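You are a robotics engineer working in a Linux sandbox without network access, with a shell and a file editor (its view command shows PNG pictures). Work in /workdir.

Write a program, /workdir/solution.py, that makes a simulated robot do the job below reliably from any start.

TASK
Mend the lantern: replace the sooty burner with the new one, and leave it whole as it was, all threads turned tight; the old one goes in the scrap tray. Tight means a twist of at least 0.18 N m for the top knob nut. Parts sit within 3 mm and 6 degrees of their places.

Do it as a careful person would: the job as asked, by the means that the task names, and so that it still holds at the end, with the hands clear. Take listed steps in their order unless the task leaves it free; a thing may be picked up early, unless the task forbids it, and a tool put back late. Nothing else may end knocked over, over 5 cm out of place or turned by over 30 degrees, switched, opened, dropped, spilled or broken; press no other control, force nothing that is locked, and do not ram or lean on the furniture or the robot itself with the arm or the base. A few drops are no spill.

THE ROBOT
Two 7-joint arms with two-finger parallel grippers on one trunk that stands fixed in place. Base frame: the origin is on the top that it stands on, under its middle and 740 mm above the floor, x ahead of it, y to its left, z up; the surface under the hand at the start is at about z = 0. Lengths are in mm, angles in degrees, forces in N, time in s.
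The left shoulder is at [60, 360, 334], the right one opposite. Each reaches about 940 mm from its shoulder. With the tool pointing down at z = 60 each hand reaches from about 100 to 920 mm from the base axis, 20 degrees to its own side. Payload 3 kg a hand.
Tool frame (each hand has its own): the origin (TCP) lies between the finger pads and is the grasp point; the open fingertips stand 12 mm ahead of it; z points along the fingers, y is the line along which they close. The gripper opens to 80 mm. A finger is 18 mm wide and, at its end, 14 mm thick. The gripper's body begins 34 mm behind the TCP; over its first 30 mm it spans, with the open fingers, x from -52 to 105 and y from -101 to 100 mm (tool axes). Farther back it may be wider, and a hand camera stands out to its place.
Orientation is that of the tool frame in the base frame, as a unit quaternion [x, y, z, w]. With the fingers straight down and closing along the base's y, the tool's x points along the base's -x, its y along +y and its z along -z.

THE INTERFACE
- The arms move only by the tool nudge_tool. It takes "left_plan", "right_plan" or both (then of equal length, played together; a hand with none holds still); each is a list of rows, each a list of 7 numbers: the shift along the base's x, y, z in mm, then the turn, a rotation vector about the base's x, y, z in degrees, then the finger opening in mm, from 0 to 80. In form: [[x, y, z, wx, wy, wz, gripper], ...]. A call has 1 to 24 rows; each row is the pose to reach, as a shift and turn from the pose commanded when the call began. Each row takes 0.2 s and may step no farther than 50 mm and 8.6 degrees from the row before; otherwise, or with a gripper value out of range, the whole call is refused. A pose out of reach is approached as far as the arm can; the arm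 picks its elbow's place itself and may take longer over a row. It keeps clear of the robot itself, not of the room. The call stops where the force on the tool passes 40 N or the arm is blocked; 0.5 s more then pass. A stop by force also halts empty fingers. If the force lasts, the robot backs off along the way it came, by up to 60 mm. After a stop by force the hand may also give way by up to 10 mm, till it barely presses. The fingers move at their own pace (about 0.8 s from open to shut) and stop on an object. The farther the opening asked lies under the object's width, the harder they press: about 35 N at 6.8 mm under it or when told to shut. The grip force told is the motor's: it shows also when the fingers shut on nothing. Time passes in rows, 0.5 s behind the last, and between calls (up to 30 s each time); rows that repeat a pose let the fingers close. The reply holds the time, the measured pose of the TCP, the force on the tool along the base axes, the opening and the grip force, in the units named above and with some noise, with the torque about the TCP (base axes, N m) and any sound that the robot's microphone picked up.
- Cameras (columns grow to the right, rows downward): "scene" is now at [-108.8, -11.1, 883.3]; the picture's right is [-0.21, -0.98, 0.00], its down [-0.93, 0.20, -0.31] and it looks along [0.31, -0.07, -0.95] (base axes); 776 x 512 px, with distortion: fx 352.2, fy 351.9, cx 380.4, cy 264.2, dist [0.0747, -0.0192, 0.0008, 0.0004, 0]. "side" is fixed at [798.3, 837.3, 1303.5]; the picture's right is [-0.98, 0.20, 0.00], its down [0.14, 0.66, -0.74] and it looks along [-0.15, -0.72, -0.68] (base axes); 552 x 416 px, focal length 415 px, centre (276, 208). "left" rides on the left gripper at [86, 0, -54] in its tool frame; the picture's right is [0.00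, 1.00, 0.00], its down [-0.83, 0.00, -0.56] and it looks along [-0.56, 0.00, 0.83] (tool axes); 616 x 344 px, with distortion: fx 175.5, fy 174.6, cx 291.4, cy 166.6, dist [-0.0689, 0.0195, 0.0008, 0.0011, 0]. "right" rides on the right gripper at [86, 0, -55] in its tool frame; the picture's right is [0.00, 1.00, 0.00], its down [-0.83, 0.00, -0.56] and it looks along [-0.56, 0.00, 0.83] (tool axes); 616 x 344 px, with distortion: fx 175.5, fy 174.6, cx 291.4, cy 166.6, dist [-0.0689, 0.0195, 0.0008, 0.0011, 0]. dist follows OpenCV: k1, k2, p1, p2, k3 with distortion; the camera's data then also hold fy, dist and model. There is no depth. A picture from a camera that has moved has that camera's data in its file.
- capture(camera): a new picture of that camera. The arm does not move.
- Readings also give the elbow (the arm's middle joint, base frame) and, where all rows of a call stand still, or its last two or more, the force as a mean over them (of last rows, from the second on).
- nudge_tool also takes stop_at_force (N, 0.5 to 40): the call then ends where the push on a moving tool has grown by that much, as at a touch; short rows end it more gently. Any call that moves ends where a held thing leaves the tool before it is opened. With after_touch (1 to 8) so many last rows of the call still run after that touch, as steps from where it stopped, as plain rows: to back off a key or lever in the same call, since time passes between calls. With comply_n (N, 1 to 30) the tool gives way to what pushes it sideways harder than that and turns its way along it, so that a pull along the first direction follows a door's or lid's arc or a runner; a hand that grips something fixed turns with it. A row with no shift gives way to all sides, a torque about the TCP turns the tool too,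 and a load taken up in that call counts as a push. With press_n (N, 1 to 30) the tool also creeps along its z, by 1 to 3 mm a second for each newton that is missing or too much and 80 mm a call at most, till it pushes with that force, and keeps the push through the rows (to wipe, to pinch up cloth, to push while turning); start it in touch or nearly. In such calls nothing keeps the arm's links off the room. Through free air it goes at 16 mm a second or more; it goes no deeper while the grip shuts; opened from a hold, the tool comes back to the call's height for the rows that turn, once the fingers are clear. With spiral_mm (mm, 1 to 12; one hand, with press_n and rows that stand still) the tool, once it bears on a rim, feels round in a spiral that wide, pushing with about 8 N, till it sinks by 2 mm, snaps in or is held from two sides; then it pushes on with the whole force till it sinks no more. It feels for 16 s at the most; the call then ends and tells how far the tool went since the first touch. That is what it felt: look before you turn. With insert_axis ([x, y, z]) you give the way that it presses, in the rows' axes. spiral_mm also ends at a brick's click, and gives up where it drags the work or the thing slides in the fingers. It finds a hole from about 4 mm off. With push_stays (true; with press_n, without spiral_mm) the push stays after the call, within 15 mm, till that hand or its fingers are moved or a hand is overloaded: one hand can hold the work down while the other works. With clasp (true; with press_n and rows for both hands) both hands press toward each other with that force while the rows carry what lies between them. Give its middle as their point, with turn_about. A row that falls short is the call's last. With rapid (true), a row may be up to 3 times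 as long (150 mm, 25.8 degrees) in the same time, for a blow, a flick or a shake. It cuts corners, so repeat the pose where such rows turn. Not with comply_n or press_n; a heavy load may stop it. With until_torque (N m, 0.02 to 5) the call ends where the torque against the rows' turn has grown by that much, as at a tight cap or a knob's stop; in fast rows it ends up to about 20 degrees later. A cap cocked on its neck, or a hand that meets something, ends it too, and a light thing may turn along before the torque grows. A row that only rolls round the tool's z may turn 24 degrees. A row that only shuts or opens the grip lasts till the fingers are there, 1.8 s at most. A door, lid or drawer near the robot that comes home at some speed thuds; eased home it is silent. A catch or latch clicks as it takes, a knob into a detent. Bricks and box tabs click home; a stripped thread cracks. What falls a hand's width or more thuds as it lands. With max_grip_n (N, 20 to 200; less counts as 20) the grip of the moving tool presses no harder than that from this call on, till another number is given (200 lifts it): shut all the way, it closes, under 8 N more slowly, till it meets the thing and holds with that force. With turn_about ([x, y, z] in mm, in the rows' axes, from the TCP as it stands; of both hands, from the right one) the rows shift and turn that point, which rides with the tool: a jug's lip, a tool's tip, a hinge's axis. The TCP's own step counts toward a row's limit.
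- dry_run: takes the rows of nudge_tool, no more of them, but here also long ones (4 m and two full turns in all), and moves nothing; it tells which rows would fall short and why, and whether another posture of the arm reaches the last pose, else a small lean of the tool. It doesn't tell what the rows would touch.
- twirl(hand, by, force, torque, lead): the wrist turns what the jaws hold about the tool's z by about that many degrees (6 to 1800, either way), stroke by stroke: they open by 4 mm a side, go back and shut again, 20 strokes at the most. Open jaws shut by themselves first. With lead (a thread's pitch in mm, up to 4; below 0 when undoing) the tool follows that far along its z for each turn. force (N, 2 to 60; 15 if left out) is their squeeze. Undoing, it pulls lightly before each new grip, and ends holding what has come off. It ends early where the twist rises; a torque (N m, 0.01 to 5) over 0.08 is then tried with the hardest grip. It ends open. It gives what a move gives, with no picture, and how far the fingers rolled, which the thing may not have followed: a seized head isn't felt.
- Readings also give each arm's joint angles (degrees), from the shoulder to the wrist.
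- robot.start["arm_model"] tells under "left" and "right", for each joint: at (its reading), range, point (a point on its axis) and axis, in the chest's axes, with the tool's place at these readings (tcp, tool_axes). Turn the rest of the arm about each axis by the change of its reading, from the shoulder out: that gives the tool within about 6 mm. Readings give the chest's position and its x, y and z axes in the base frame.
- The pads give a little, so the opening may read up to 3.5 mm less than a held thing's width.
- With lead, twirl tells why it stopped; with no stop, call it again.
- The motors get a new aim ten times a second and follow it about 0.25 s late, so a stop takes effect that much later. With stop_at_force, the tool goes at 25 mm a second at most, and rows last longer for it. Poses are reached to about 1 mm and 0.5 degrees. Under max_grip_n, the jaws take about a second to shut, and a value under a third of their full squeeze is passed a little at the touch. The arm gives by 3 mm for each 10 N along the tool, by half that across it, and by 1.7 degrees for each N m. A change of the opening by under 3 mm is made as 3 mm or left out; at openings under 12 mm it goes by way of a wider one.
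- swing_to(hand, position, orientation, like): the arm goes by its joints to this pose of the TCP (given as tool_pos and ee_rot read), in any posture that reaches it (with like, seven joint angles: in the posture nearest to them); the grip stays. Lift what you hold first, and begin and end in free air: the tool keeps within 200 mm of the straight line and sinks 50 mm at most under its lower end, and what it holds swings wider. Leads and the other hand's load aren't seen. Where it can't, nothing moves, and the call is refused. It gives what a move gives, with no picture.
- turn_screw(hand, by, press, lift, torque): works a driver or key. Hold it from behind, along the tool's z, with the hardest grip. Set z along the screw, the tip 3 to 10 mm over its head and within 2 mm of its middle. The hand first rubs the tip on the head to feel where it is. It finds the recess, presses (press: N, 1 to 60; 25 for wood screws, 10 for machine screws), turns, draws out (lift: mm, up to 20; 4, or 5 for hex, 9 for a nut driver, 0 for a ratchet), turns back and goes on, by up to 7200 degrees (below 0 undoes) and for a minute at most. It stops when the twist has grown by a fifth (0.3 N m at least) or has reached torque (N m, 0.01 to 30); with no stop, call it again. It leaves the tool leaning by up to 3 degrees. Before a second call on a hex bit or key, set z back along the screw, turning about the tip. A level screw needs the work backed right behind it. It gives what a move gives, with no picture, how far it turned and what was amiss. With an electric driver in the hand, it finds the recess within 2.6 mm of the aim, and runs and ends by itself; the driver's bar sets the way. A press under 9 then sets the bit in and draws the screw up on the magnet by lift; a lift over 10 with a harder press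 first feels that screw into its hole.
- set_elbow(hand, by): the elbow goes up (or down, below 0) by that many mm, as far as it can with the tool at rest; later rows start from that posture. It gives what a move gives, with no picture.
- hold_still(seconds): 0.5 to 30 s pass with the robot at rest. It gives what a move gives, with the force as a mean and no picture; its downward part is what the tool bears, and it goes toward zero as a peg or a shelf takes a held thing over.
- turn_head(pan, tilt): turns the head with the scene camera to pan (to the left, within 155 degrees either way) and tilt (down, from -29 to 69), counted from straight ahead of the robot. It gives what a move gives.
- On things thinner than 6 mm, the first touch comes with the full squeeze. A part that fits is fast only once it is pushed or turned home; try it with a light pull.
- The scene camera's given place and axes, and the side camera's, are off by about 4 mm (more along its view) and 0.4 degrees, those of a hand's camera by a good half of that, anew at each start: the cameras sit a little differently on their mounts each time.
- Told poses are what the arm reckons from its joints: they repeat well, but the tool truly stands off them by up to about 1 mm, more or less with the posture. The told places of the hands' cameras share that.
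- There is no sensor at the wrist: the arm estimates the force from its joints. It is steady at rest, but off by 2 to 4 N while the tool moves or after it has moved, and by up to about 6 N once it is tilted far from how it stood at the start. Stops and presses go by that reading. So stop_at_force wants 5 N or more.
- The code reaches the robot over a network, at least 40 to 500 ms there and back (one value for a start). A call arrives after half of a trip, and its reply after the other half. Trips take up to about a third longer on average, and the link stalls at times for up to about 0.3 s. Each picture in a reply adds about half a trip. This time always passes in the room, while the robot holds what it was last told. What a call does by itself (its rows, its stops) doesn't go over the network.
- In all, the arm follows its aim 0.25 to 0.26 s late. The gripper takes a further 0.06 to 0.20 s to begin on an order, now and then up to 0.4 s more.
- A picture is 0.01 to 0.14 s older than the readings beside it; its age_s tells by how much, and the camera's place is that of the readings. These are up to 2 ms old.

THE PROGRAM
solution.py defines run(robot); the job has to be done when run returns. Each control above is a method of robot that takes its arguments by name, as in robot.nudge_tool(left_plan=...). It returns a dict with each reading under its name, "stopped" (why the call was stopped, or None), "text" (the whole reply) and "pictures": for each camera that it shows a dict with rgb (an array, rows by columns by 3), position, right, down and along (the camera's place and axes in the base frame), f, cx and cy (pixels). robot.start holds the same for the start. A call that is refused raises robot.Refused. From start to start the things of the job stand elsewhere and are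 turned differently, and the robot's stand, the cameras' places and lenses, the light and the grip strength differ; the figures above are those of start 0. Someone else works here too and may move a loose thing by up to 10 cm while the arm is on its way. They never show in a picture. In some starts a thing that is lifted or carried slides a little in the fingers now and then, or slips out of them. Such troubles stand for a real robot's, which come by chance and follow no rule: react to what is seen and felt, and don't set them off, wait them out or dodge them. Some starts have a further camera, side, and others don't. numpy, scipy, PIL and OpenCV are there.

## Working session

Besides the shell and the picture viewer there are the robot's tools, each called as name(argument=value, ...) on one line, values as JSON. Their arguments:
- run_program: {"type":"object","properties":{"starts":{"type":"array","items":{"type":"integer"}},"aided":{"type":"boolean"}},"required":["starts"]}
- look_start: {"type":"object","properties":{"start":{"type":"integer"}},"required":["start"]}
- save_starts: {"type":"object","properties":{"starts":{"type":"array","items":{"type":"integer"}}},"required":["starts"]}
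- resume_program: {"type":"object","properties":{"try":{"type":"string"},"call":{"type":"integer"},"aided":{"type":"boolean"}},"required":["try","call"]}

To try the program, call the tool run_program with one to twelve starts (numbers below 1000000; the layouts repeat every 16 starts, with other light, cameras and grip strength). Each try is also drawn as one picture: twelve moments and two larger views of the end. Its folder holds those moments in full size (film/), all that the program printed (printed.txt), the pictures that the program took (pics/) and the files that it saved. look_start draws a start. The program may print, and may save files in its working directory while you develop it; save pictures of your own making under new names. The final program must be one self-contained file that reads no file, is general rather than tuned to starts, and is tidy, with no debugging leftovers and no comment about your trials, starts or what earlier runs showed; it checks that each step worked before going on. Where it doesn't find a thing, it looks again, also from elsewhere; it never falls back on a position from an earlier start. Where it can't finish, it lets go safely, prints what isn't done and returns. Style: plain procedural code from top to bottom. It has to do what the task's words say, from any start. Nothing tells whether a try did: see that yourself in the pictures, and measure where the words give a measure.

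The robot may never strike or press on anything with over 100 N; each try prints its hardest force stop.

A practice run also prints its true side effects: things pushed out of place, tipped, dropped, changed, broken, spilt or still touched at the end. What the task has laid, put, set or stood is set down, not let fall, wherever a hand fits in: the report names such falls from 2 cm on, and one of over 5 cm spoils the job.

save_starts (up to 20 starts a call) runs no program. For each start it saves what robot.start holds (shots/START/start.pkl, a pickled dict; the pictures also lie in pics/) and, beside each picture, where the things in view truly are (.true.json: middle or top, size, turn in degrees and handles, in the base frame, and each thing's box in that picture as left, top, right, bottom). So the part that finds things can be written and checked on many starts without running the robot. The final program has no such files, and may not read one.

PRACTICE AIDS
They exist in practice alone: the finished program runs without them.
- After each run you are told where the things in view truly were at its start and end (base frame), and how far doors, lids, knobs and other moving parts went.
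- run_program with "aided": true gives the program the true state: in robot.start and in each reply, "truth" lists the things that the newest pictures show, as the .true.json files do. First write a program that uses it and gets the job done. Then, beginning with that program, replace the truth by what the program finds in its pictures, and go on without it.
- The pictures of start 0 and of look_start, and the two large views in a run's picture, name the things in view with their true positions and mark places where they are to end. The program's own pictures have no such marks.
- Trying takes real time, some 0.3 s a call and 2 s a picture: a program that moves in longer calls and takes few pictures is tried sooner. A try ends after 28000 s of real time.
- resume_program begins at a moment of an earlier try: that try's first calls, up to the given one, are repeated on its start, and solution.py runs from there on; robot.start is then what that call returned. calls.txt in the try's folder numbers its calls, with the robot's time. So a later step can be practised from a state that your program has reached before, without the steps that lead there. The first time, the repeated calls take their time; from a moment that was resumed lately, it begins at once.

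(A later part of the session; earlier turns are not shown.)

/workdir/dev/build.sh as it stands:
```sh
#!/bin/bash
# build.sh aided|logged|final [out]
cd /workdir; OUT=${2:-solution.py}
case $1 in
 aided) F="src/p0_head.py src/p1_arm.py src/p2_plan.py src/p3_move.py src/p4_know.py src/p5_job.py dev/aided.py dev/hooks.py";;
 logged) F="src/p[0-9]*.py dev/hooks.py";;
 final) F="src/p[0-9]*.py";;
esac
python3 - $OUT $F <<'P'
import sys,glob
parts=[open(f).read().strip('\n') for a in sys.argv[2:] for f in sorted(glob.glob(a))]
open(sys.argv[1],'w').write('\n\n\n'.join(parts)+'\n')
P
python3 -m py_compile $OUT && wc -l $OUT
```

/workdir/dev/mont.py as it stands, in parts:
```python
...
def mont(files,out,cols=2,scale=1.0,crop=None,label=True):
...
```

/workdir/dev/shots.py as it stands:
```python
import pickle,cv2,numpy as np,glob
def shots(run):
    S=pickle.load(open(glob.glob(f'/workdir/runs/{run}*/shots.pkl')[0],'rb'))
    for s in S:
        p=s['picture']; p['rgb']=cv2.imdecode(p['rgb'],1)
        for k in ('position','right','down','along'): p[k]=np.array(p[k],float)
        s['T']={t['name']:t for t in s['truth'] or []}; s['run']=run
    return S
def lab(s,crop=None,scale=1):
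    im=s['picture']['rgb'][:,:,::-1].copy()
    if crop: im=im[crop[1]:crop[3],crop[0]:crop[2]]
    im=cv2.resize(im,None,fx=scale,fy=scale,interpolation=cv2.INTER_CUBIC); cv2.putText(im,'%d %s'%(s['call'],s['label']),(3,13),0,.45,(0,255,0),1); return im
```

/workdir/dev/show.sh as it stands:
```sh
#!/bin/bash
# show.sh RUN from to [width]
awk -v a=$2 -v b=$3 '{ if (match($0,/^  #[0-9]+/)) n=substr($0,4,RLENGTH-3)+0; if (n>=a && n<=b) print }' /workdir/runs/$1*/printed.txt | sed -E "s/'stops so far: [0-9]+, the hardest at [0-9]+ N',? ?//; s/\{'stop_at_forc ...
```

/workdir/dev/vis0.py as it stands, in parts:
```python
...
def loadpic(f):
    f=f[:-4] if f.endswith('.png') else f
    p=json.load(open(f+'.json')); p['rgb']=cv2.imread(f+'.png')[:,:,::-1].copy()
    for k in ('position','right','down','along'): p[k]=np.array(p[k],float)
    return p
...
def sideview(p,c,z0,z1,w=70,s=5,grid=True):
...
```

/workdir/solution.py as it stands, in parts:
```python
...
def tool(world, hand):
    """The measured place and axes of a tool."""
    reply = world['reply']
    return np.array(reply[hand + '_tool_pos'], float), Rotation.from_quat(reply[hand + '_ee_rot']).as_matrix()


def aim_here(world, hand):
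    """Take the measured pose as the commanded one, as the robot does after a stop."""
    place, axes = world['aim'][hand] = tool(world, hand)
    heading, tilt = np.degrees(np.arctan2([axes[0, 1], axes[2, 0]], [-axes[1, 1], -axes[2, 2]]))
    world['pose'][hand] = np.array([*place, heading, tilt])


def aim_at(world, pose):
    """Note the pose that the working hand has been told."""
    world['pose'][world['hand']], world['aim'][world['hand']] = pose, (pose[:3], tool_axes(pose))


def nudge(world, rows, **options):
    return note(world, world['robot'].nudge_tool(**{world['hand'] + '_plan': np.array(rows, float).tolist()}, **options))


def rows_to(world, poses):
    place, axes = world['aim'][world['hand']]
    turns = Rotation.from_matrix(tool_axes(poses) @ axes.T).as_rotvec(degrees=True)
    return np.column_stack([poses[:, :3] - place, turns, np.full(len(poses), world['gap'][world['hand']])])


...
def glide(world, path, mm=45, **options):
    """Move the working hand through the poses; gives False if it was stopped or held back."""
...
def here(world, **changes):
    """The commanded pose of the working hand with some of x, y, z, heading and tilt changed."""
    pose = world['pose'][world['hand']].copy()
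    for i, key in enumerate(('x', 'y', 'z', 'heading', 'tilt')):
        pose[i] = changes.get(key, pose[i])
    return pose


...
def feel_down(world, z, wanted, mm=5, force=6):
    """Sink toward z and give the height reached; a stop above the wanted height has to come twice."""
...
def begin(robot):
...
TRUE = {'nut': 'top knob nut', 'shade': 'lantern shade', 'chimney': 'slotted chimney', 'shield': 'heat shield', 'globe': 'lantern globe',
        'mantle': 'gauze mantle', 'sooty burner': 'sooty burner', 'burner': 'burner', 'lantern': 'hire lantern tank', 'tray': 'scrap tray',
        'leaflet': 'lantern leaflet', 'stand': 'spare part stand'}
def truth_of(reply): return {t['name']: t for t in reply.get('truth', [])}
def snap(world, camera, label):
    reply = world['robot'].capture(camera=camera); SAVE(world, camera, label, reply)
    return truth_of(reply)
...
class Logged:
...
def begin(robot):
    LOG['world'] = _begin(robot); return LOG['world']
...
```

View /workdir/pics/m.png

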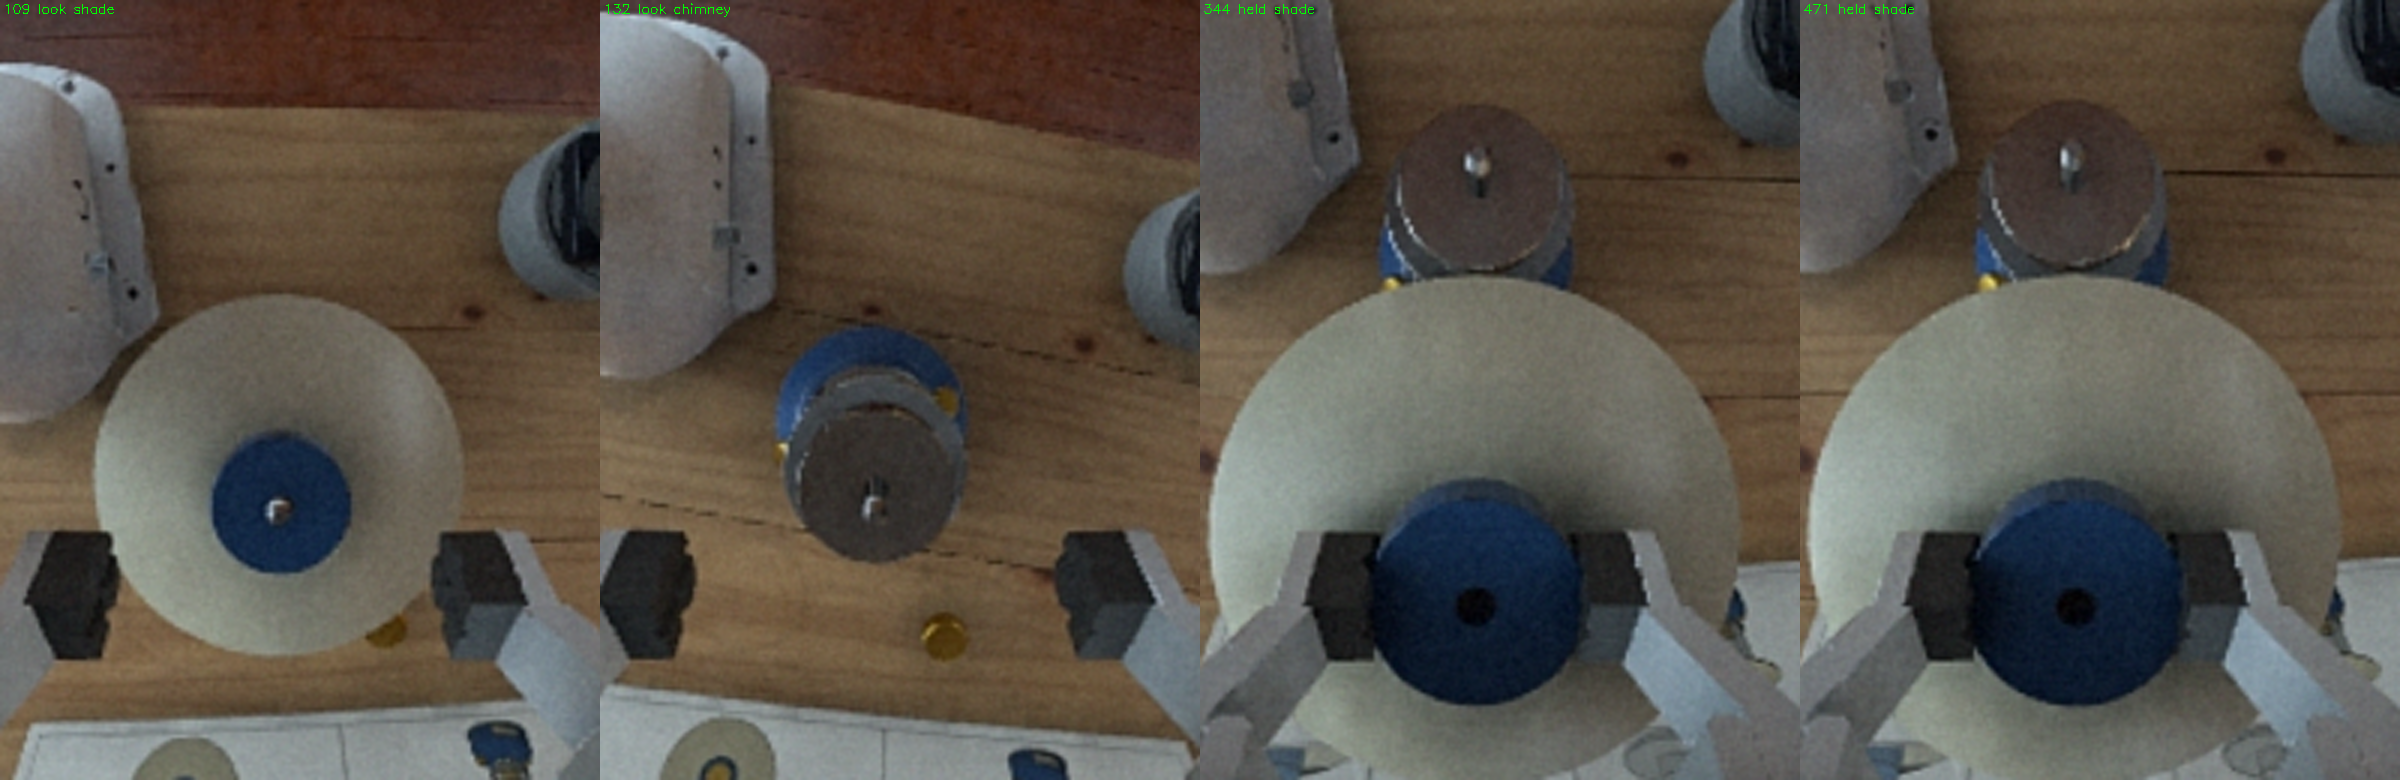

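```bash
cd /workdir; for r in 022_start2 022_start7; do awk '/^> /{p=($2=="thread" && $3!="shade")} p' runs/$r/printed.txt | grep -E "^>|saf|stop_at_force|held" | sed -E "s/'stops so far: [0-9]+, the hardest at [0-9]+ N',? ?//; s/\{'stop_at_force': ([0-9]+)\}/saf\1/; s/.stopped in row ([0-9]+) \([a-z]+ hand\): the force on the tool changed by.*/STOP\1/; s/ +/ /g; s/\[\]//; s/\[ /[/g; s/nudge //; s/ q\[[^]]*\]//" | cut -c1-110; done; cd dev; python3 - <<'E'
from shots import *; from mont import mont; from vis0 import *
import glob
ims=[]
for f in sorted(glob.glob('/workdir/runs/01[0-3]*/pics/*_[lr]*.png')):
    p=loadpic(f); d=np.array([164,-171,190])-p['position']
    if abs(d[2])<0.8*np.hypot(d[0],d[1]) and np.linalg.norm(d)<190 and d@p['along']>.6*np.linalg.norm(d): print(f[14:],d.round()); ims.append(sideview(p,(164,-171),150,215,25,7))
mont(ims[:8],'../pics/m.png',4)
E
```

```text
> thread burner
 held burner [-2.7 -1.1 -28.1] tilt 0
 #235 t417 l n24 [128.4 -192.2 114.1] h-155 t61 g20.1 F[-2 -1 -2] Tz0.39 saf6 
 #236 t419 l n3 [128.6 -191.8 102.9] h-155 t61 g19.7 F[-2 0 -1] Tz0.27 saf6 [STOP3
> thread mantle
 held mantle [0.3 0.3 -27.1] tilt 0
 #253 t440 l n22 [124.6 -193.2 224.4] h180 t50 g25.8 F[-3 0 -1] Tz0.37 saf6 [STOP3
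 #254 t441 l n21 [125.8 -193.3 223.9] h180 t50 g25.8 F[-2 0 -2] Tz0.37 saf6 [STOP2
 #256 t444 l n21 [127.3 -193.4 214.7] h180 t50 g25.8 F[-2 -1 -1] Tz0.36 saf6 [STOP5
 #257 t445 l n19 [127.1 -193.3 214.6] h180 t50 g25.8 F[-2 -1 -1] Tz0.35 saf6 [STOP2
 #259 t452 l n20 [127.2 -191.8 124.5] h180 t50 g25.8 F[-2 -1 1] Tz0.24 saf6 [STOP20
> thread globe
 held globe [0.8 -0.1 -62.7] tilt 0
 #278 t482 l n24 [124.6 -193.3 148. ] h-180 t50 g57.8 F[-2 -2 -1] Tz0.19 saf6 
 #279 t484 l n3 [124.4 -193.7 137.4] h-180 t50 g57.8 F[-2 -2 1] Tz0.24 saf6 [STOP3
> thread shield
 held shield [-0.2 0.7 -20.3] tilt 0
 #300 t515 l n13 [126.5 -193.2 218. ] h-175 t30 g21.8 F[0 -1 -1] Tz0.01 saf6 [STOP3
 #301 t516 l n12 [126.2 -193.2 217.5] h-175 t30 g21.8 F[0 -2 -1] Tz-0.13 saf6 [STOP2
 #303 t518 l n12 [127.7 -194.3 218.6] h-175 t30 g21.8 F[-1 -1 0] Tz-0.04 saf6 [STOP2
 #304 t520 l n12 [127.7 -194.4 218.6] h-175 t30 g21.8 F[-1 0 0] Tz-0.01 saf6 [STOP2
 #306 t524 l n13 [126.6 -192.4 165.5] h-175 t30 g21.8 F[-1 0 1] Tz0.28 saf6 [STOP13
> thread chimney
 held chimney [-0.4 -0.9 -21.3] tilt 0
 #323 t547 l n12 [126.9 -192.1 169. ] h-170 t30 g47.6 F[-1 -1 0] Tz0.26 saf6 [STOP12
> thread burner
 held burner [-2.3 1. -28.4] tilt 0
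 #204 t332 l n24 [206.5 43.5 113.8] h150 t61 g19.9 F[1 1 -1] Tz-0.16 saf6 
 #205 t334 l n3 [206.4 42.9 103. ] h150 t61 g19.9 F[1 1 1] Tz-0.30 saf6 [STOP3
> thread mantle
 held mantle [0.8 1.9 -26.7] tilt 0
 #229 t371 l n22 [204.3 42. 124.5] h-130 t50 g25.9 F[2 -1 -1] Tz-0.37 saf6 [STOP22
> thread globe
 held globe [0.5 1.3 -63. ] tilt 0
 #246 t398 l n24 [204.8 43. 148.7] h165 t50 g57.5 F[1 0 -2] Tz-0.26 saf6 
 #247 t399 l n3 [204.2 42.9 138.1] h165 t50 g57.5 F[1 0 0] Tz-0.31 saf6 [STOP3
010_start1/pics/055_left.png [ -1. -87. -53.]
010_start1/pics/076_left.png [ -19. -115.  -25.]
011_start1/pics/077_left.png [ -19. -115.  -25.]
013_start1/pics/188_left.png [-16. -90. -46.]
013_start1/pics/190_left.png [-13. -68. -28.]
013_start1/pics/216_left.png [-17. -91. -46.]
013_start1/pics/218_left.png [-12. -68. -25.]
013_start1/pics/220_left.png [ -3. -17. -13.]
013_start1/pics/222_left.png [ -3. -17. -13.]
```

View /workdir/pics/m.png

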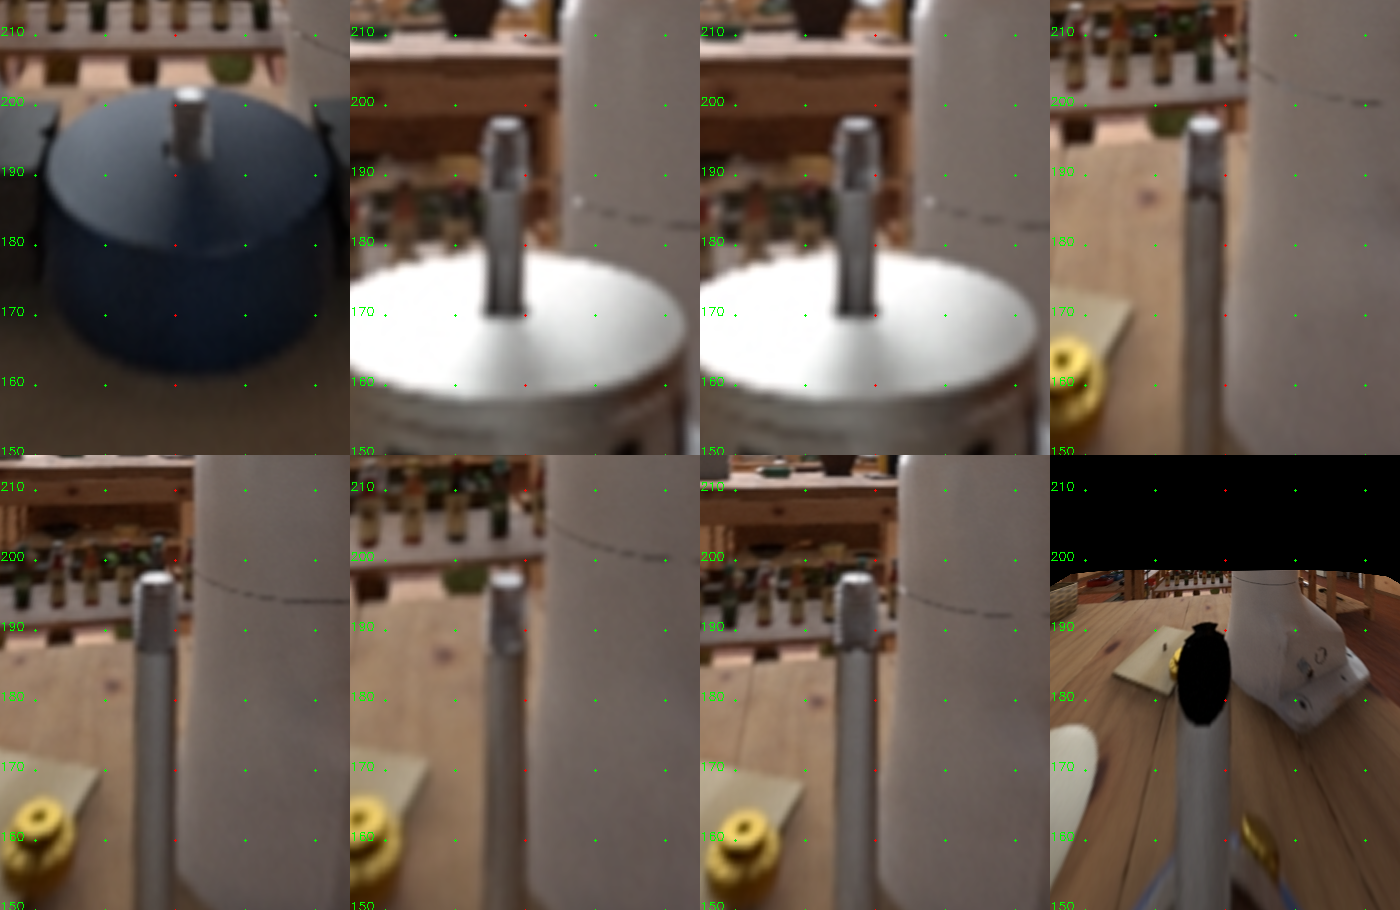

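```bash
cd /workdir
dev/show.sh 022_start7 86 95 140; cat > dev/x1.py <<'E'
def slide_search(world, z, radius):
    x, y = here(world)[:2]; k = np.arange(1, 24); r = radius * np.sqrt(k / 23); a = 2.4 * k
    poses = np.array([here(world, z=z)] + [here(world, x=x + dx, y=y + dy, z=z) for dx, dy in zip(r * np.cos(a), r * np.sin(a))])
    nudge(world, rows_to(world, poses)); aim_at(world, poses[-1])
def lantern_now(world):
    t = truth_of(world['reply']).get(TRUE['lantern']); return (t['centre'], t['yaw'], t['tilt']) if t else None
def run(robot):
    robot = Logged(robot); world = begin(robot); hand = world['hand'] = 'right'; world['held'] = 'shade'; world['gap'][hand] = 31.1
    x0, y0, top = here(world)[:3]; seat = 191.3
    try:
      for method, dx, dy in [('A', 0, 0), ('A', 1.5, 0), ('A', -1, 1.5), ('A', 0, -2.5), ('B', 1.5, 0), ('B', -1, 1.5), ('B', 0, -2), ('B', -.7, -.7)]:
        print('>>', method, dx, dy)
        glide(world, [here(world, x=x0 + dx, y=y0 + dy), here(world, x=x0 + dx, y=y0 + dy, z=222)], 20)
        z = feel_down(world, seat - 4, 300, 2.5)
        for k in range(4):
            if z < seat + 2.5: break
            if method == 'A':
                r = nudge(world, [[0, 0, 0, 0, 0, 0, 31.1]] * 2, press_n=5, spiral_mm=3 if z > 213 else 1.5, insert_axis=[0, 0, -1]); aim_here(world, hand)
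                print('    ', [l for l in r['text'].split('\n') if not l.startswith(('left', 'right', 'chest', 'head', 'time', 'truth', 'stops'))]); z = here(world)[2]
            else:
                x, y = here(world)[:2]; slide_search(world, z - 1.6, (1.5 + k) if z > 213 else 1.0)
                z2 = tool(world, hand)[0][2]; glide(world, [here(world, x=x, y=y, z=z2)]) if z2 > z - 1 else None
                z = feel_down(world, seat - 4, 300, 2.5)
        snap(world, hand, 'x'); print('   result', round(z, 1), lantern_now(world))
        x0, y0 = tool(world, hand)[0][:2] if z < seat + 2.5 else (x0, y0)
        glide(world, [here(world, z=tool(world, hand)[0][2] + 1), here(world, z=228)], 10)
    except Exception: traceback.print_exc(file=sys.stdout)
E
dev/build.sh aided; cat dev/x1.py >> solution.py
```

```text
 #87 t171 r n12 [203.2 44.1 245.6] h-35 t30 g63.0 F[-1 0 3] Tz0.00 q[31 -9 49 139 -24 62 -52] 
 #89 t172 r n1 [204. 44.1 245.7] h-35 t30 g63.0 F[-1 1 3] Tz0.01 q[31 -9 48 139 -24 62 -52] 
 #90 t173 r n1 [204.5 43.5 218.2] h-35 t30 g63.0 F[-2 0 1] Tz0.12 q[30 -5 49 140 -28 59 -48] 
 #91 t175 r n6 [205. 43.3 190.3] h-35 t30 g63.0 F[1 1 1] Tz0.16 q[30 0 50 141 -33 57 -43] saf6 
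 #92 t176 r n1 [204.7 43.9 191.3] h-35 t30 g39.4 F[0 0 5] Tz0.10 q[30 0 50 141 -33 57 -43] 
 #93 t178 r n4 [204.3 43.1 245.1] h-35 t30 g39.4 F[0 -1 2] Tz0.01 q[31 -9 48 140 -24 61 -52] 
> park shade
 #95 t181 r n13 [71. 121.5 245.8] h-128 t30 g39.4 F[0 -1 2] Tz0.06 q[34 15 51 118 6 78 33] 
1175 solution.py
```

resume_program(try="022_start7", call=93, aided=true)

```text
start 7: the program ran to its end; ended at 361 s after 86 calls; force stops 0; side effects: lp shade is still touched; picture: runs/023_start7/film.png
truly, at the start (base frame, mm): hire lantern tank middle [204.0, 44.0, 99.0], turned -130.0 degrees; burner middle [175.0, -282.0, 12.0], turned 107.0 degrees; gauze mantle middle [205.0, 44.0, 117.0], turned -130.0 degrees; lantern globe middle [205.0, 44.0, 110.0], turned -130.0 degrees; lantern shade middle [205.0, 44.0, 175.0], turned -130.0 degrees; top knob nut middle [205.0, 44.0, 200.0], turned -130.0 degrees; sooty burner middle [205.0, 44.0, 87.0], turned -130.0 degrees; scrap tray top [240.0, 319.0, 4.0], turned -90.0 degrees; lantern leaflet middle [454.0, 15.0, 133.0], turned -79.0 degrees; scrap tray middle [240.0, 319.0, 15.0], turned -90.0 degrees
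truly, at the end (base frame, mm): hire lantern tank middle [205.0, 43.0, 99.0], turned -129.0 degrees; burner middle [160.0, -220.0, 12.0], turned 87.0 degrees; gauze mantle middle [206.0, 43.0, 117.0], turned -130.0 degrees; lantern globe middle [205.0, 43.0, 110.0], turned -125.0 degrees; lantern shade middle [205.0, 42.0, 212.0], turned -129.0 degrees; top knob nut middle [341.0, 319.0, 11.0], turned -104.0 degrees; sooty burner middle [206.0, 43.0, 87.0], turned -130.0 degrees; scrap tray top [240.0, 319.0, 4.0], turned -90.0 degrees; lantern leaflet middle [454.0, 15.0, 133.0], turned -79.0 degrees; scrap tray middle [240.0, 319.0, 15.0], turned -90.0 degrees; spare part stand middle [245.0, -303.0, 11.0], turned -118.0 degrees
[205.0, 43.0, 99.0], -129.0, 0)
  #70 t326 nudge r n4 [205.3  42.1 228.1] h-35 t30 g39.4 F[-1  1  1] Tz0.13 q[ 32  -6  47 140 -27  60 -49]  
>> B -0.7 -0.7
  #71 t328 nudge r n3 [204.1  42.6 221.7] h-35 t30 g39.4 F[0 0 2] Tz0.21 q[ 32  -5  48 141 -28  59 -48]  
  #72 t330 nudge r n14 [204.4  43.  208.1] h-35 t30 g39.4 F[-2  1  3] Tz0.13 q[ 32  -3  48 141 -30  58 -46] {'stop_at_force': 6} ['stopped in row 8 (right hand): the force on the tool changed by as much as was asked; the commanded pose now l']
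  #73 t335 nudge r n24 [204.2  42.9 208.1] h-35 t30 g39.4 F[-1  3  5] Tz0.15 q[ 32  -3  48 141 -30  58 -46]  
  #74 t336 nudge r n1 [204.2  42.9 208.1] h-35 t30 g39.4 F[-2  4  1] Tz0.12 q[ 32  -3  48 141 -30  58 -46]  
  #75 t337 nudge r n9 [204.2  43.  208.1] h-35 t30 g39.4 F[-2  1  3] Tz0.16 q[ 32  -3  48 141 -30  58 -46] {'stop_at_force': 6} ['stopped in row 2 (right hand): the force on the tool changed by as much as was asked; the commanded pose now l']
  #76 t342 nudge r n24 [204.1  42.9 208.1] h-35 t30 g39.4 F[0 4 5] Tz0.03 q[ 32  -3  48 141 -30  58 -46]  
  #77 t343 nudge r n1 [204.2  42.9 208.1] h-35 t30 g39.4 F[-1  2  3] Tz0.03 q[ 32  -3  48 141 -30  58 -46]  
  #78 t344 nudge r n9 [204.2  43.  208.1] h-35 t30 g39.4 F[-1  2  2] Tz0.02 q[ 32  -3  48 141 -30  58 -46] {'stop_at_force': 6} ['stopped in row 3 (right hand): the force on the tool changed by as much as was asked; the commanded pose now l']
  #79 t350 nudge r n24 [204.1  42.9 208.1] h-35 t31 g39.4 F[1 4 5] Tz-0.07 q[ 32  -3  48 141 -30  59 -46]  
  #80 t351 nudge r n1 [204.2  43.  208.1] h-35 t30 g39.4 F[0 3 2] Tz-0.07 q[ 32  -3  48 141 -30  59 -46]  
  #81 t352 nudge r n9 [204.1  43.  208.1] h-35 t31 g39.4 F[-1  2  3] Tz-0.07 q[ 32  -3  48 141 -30  59 -46] {'stop_at_force': 6} ['stopped in row 2 (right hand): the force on the tool changed by as much as was asked; the commanded pose now l']
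  #82 t357 nudge r n24 [204.1  42.9 208.1] h-35 t31 g39.4 F[0 4 6] Tz-0.07 q[ 32  -3  48 141 -30  59 -46]  
  #83 t358 nudge r n1 [204.1  42.9 208.1] h-35 t31 g39.4 F[0 3 2] Tz-0.07 q[ 32  -3  48 141 -30  59 -46]  
  #84 t359 nudge r n9 [204.1  43.  208.1] h-35 t31 g39.4 F[1 1 3] Tz-0.05 q[ 32  -3  48 141 -30  59 -46] {'stop_at_force': 6} ['stopped in row 3 (right hand): the force on the tool changed by as much as was asked; the commanded pose now l']
   result 208.1 ([205.0, 43.0, 99.0], -129.0, 0)
  #86 t361 nudge r n4 [204.5  42.6 228.2] h-35 t31 g39.4 F[-1  2  2] Tz0.01 q[ 32  -6  47 140 -27  60 -49]
```

```bash
cd /workdir; sed -E "s/'stops so far: [0-9]+, the hardest at [0-9]+ N',? ?//; s/\{'stop_at_force': ([0-9]+)\}/saf\1/; s/.stopped in row ([0-9]+) \([a-z]+ hand\): the force on the tool changed by.*/STOP\1/; s/ +/ /g; s/\[\]//; s/\[ /[/g; s/nudge //; s/ q\[[^]]*\]//; s/h-35 t30 g39.4//; s/\{'press_n.*/spiral/" runs/023_start7/printed.txt | cut -c1-330 | head -n 100 | grep -v "n1 "
```

```text
>> A 0 0
 #1 t179 r n2 [204.5 43.1 222.7]  F[1 1 2] Tz-0.09 
 #2 t181 r n14 [204.9 43.3 208. ]  F[0 1 3] Tz0.03 saf6 [STOP8
 #3 t186 r n2 [205.1 43.7 191.2]  F[-2 1 2] Tz0.06 spiral
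 ['the right tool went since the first touch: [0.3, 0.6, -17.0]', 'stopped in row 2 (right hand): it sank and bears again, or is held from two sides; the commanded pose is now the measured one']
 result 191.2 ([205.0, 44.0, 99.0], -129.0, 0)
 #5 t188 r n6 [205.1 43.6 228.2]  F[-2 -1 1] Tz0.21 
>> A 1.5 0
 #6 t189 r n3 [206.4 43.7 222. ]  F[0 0 1] Tz0.20 
 #7 t190 r n14 [206.7 43.9 217.2]  F[-2 0 2] Tz0.22 saf6 [STOP4
 #8 t195 r n2 [205.5 43.4 208.1]  F[0 1 1] Tz0.09 spiral
 ['the right tool went since the first touch: [-1.4, -0.4, -9.0]', 'stopped in row 2 (right hand): it sank and bears again, or is held from two sides; the commanded pose is now the measured one']
 #9 t200 r n2 [204.7 43.9 191.1]  F[-1 0 3] Tz0.09 spiral
 ['the right tool went since the first touch: [-0.8, 0.2, -17.0]', 'stopped in row 2 (right hand): it sank and bears again, or is held from two sides; the commanded pose is now the measured one']
 result 191.1 ([205.0, 44.0, 99.0], -129.0, 0)
 #11 t202 r n6 [204.8 44. 227.8]  F[-2 0 2] Tz0.14 
>> A -1 1.5
 #12 t203 r n3 [203.8 45.7 221.6]  F[-2 0 2] Tz0.18 
 #13 t205 r n14 [204.3 45.3 208.1]  F[-1 -1 4] Tz0.16 saf6 [STOP8
 #14 t210 r n2 [204.3 44.8 191.4]  F[2 -1 2] Tz0.26 spiral
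 ['the right tool went since the first touch: [0.1, -0.6, -16.7]', 'stopped in row 2 (right hand): it sank and bears again, or is held from two sides; the commanded pose is now the measured one']
 result 191.4 ([205.0, 43.0, 99.0], -129.0, 0)
 #16 t212 r n6 [203.8 44.3 227.7]  F[0 1 -1] Tz0.13 
>> A 0 -2.5
 #17 t213 r n3 [203.9 42.8 221.9]  F[0 1 0] Tz0.19 
 #18 t215 r n14 [204. 42.7 217.1]  F[-1 -1 0] Tz0.21 saf6 [STOP4
 #19 t218 r n2 [204.6 43.2 208.4]  F[1 -1 0] Tz0.18 spiral
 ['the right tool went since the first touch: [0.2, 0.1, -8.0]', 'stopped in row 2 (right hand): it sank and bears again, or is held from two sides; the commanded pose is now the measured one']
 #20 t222 r n2 [205.1 43.8 191.2]  F[0 1 0] Tz0.12 spiral
 ['the right tool went since the first touch: [0.7, 0.4, -17.0]', 'stopped in row 2 (right hand): it sank and bears again, or is held from two sides; the commanded pose is now the measured one']
 result 191.2 ([205.0, 43.0, 99.0], -129.0, 0)
 #22 t224 r n6 [205.2 43.7 228.2]  F[0 0 0] Tz0.03 
>> B 1.5 0
 #23 t226 r n3 [206.4 43.7 222.2]  F[-1 1 1] Tz0.02 
 #24 t227 r n14 [206.3 44.3 216.6]  F[-3 2 2] Tz0.16 saf6 [STOP4
 #25 t232 r n24 [206.6 42.9 215.7]  F[-4 1 2] Tz0.22 
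 #27 t235 r n12 [206.4 44.4 208. ]  F[-4 -1 2] Tz0.23 saf6 [STOP6
 #28 t240 r n24 [206.4 44.1 208.1]  F[-5 1 6] Tz0.22 
 #30 t242 r n9 [206.3 44.1 208. ]  F[-4 -1 4] Tz0.24 saf6 [STOP2
 #31 t248 r n24 [206.4 44.1 208.1]  F[-6 2 5] Tz0.16 
 #33 t250 r n9 [206.3 44.1 208. ]  F[-3 0 3] Tz0.12 saf6 [STOP3
 #34 t255 r n24 [206.5 44.2 208. ]  F[-4 2 5] Tz0.12 
 #36 t257 r n9 [206.4 44.2 208. ]  F[-2 0 2] Tz0.06 saf6 [STOP2
 result 208.0 ([205.0, 43.0, 99.0], -129.0, 0)
 #38 t258 r n4 [206.8 43.7 227.9]  F[-1 -1 0] Tz0.25 
>> B -1 1.5
 #39 t260 r n3 [204.2 45.1 222.1]  F[-2 1 3] Tz0.19 
 #40 t262 r n14 [204.6 44.9 208.2]  F[-2 1 1] Tz0.11 saf6 [STOP8
 #41 t267 r n24 [204.6 44.8 208.2]  F[-1 2 4] Tz0.10 
 #43 t269 r n9 [204.5 44.9 208.2]  F[-1 1 2] Tz0.09 saf6 [STOP3
 #44 t274 r n24 [204.4 44.6 208.2]  F[-1 2 4] Tz0.05 
 #46 t276 r n9 [204.4 44.7 208.2]  F[-2 1 2] Tz0.02 saf6 [STOP3
 #47 t282 r n24 [204.4 44.5 208.2]  F[-1 1 4] Tz0.04 
 #49 t284 r n9 [204.4 44.7 208.2]  F[-2 0 1] Tz0.06 saf6 [STOP2
 #50 t289 r n24 [204.4 44.6 208.2]  F[-1 1 5] Tz0.08 
 #52 t291 r n9 [204.3 44.6 208.2]  F[-2 0 2] Tz0.13 saf6 [STOP3
 result 208.2 ([205.0, 43.0, 99.0], -129.0, 0)
 #54 t292 r n4 [204.5 44.7 227.7]  F[-1 -1 0] Tz0.12 
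>> B 0 -2
 #55 t294 r n3 [205.2 42.3 221.7]  F[-1 0 1] Tz0.13 
 #56 t296 r n14 [205.4 43.3 208. ]  F[-1 1 2] Tz0.01 saf6 [STOP8
 #57 t301 r n24 [205.2 42.3 208.1]  F[1 4 5] Tz-0.02 
 #59 t303 r n9 [205.1 43.2 208.1]  F[0 1 3] Tz0.01 saf6 [STOP3
 #60 t308 r n24 [205.2 42.4 208.1]  F[0 4 4] Tz0.10 
 #62 t310 r n9 [205.4 43.1 207.9]  F[-1 1 2] Tz0.09 saf6 [STOP3
 #63 t316 r n24 [205. 42.1 208.4]  F[0 4 5] Tz0.13 
 #65 t318 r n9 [205.1 43. 208.2]  F[-1 1 2] Tz0.10 saf6 [STOP3
 #66 t323 r n24 [205.1 42.8 208.2]  F[0 4 5] Tz0.09 
 #68 t325 r n9 [205.4 42.8 207.9]  F[-2 1 2] Tz0.10 saf6 [STOP3
 result 207.9 ([205.0, 43.0, 99.0], -129.0, 0)
 #70 t326 r n4 [205.3 42.1 228.1]  F[-1 1 1] Tz0.13 
>> B -0.7 -0.7
 #71 t328 r n3 [204.1 42.6 221.7]  F[0 0 2] Tz0.21 
 #72 t330 r n14 [204.4 43. 208.1]  F[-2 1 3] Tz0.13 saf6 [STOP8
 #73 t335 r n24 [204.2 42.9 208.1]  F[-1 3 5] Tz0.15 
 #75 t337 r n9 [204.2 43. 208.1]  F[-2 1 3] Tz0.16 saf6 [STOP2
 #76 t342 r n24 [204.1 42.9 208.1]  F[0 4 5] Tz0.03 
 #78 t344 r n9 [204.2 43. 208.1]  F[-1 2 2] Tz0.02 saf6 [STOP3
 #79 t350 r n24 [204.1 42.9 208.1] h-35 t31 g39.4 F[1 4 5] Tz-0.07 
 #81 t352 r n9 [204.1 43. 208.1] h-35 t31 g39.4 F[-1 2 3] Tz-0.07 saf6 [STOP2
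 #82 t357 r n24 [204.1 42.9 208.1] h-35 t31 g39.4 F[0 4 6] Tz-0.07 
 #84 t359 r n9 [204.1 43. 208.1] h-35 t31 g39.4 F[1 1 3] Tz-0.05 saf6 [STOP3
 result 208.1 ([205.0, 43.0, 99.0], -129.0, 0)
 #86 t361 r n4 [204.5 42.6 228.2] h-35 t31 g39.4 F[-1 2 2] Tz0.01 
```

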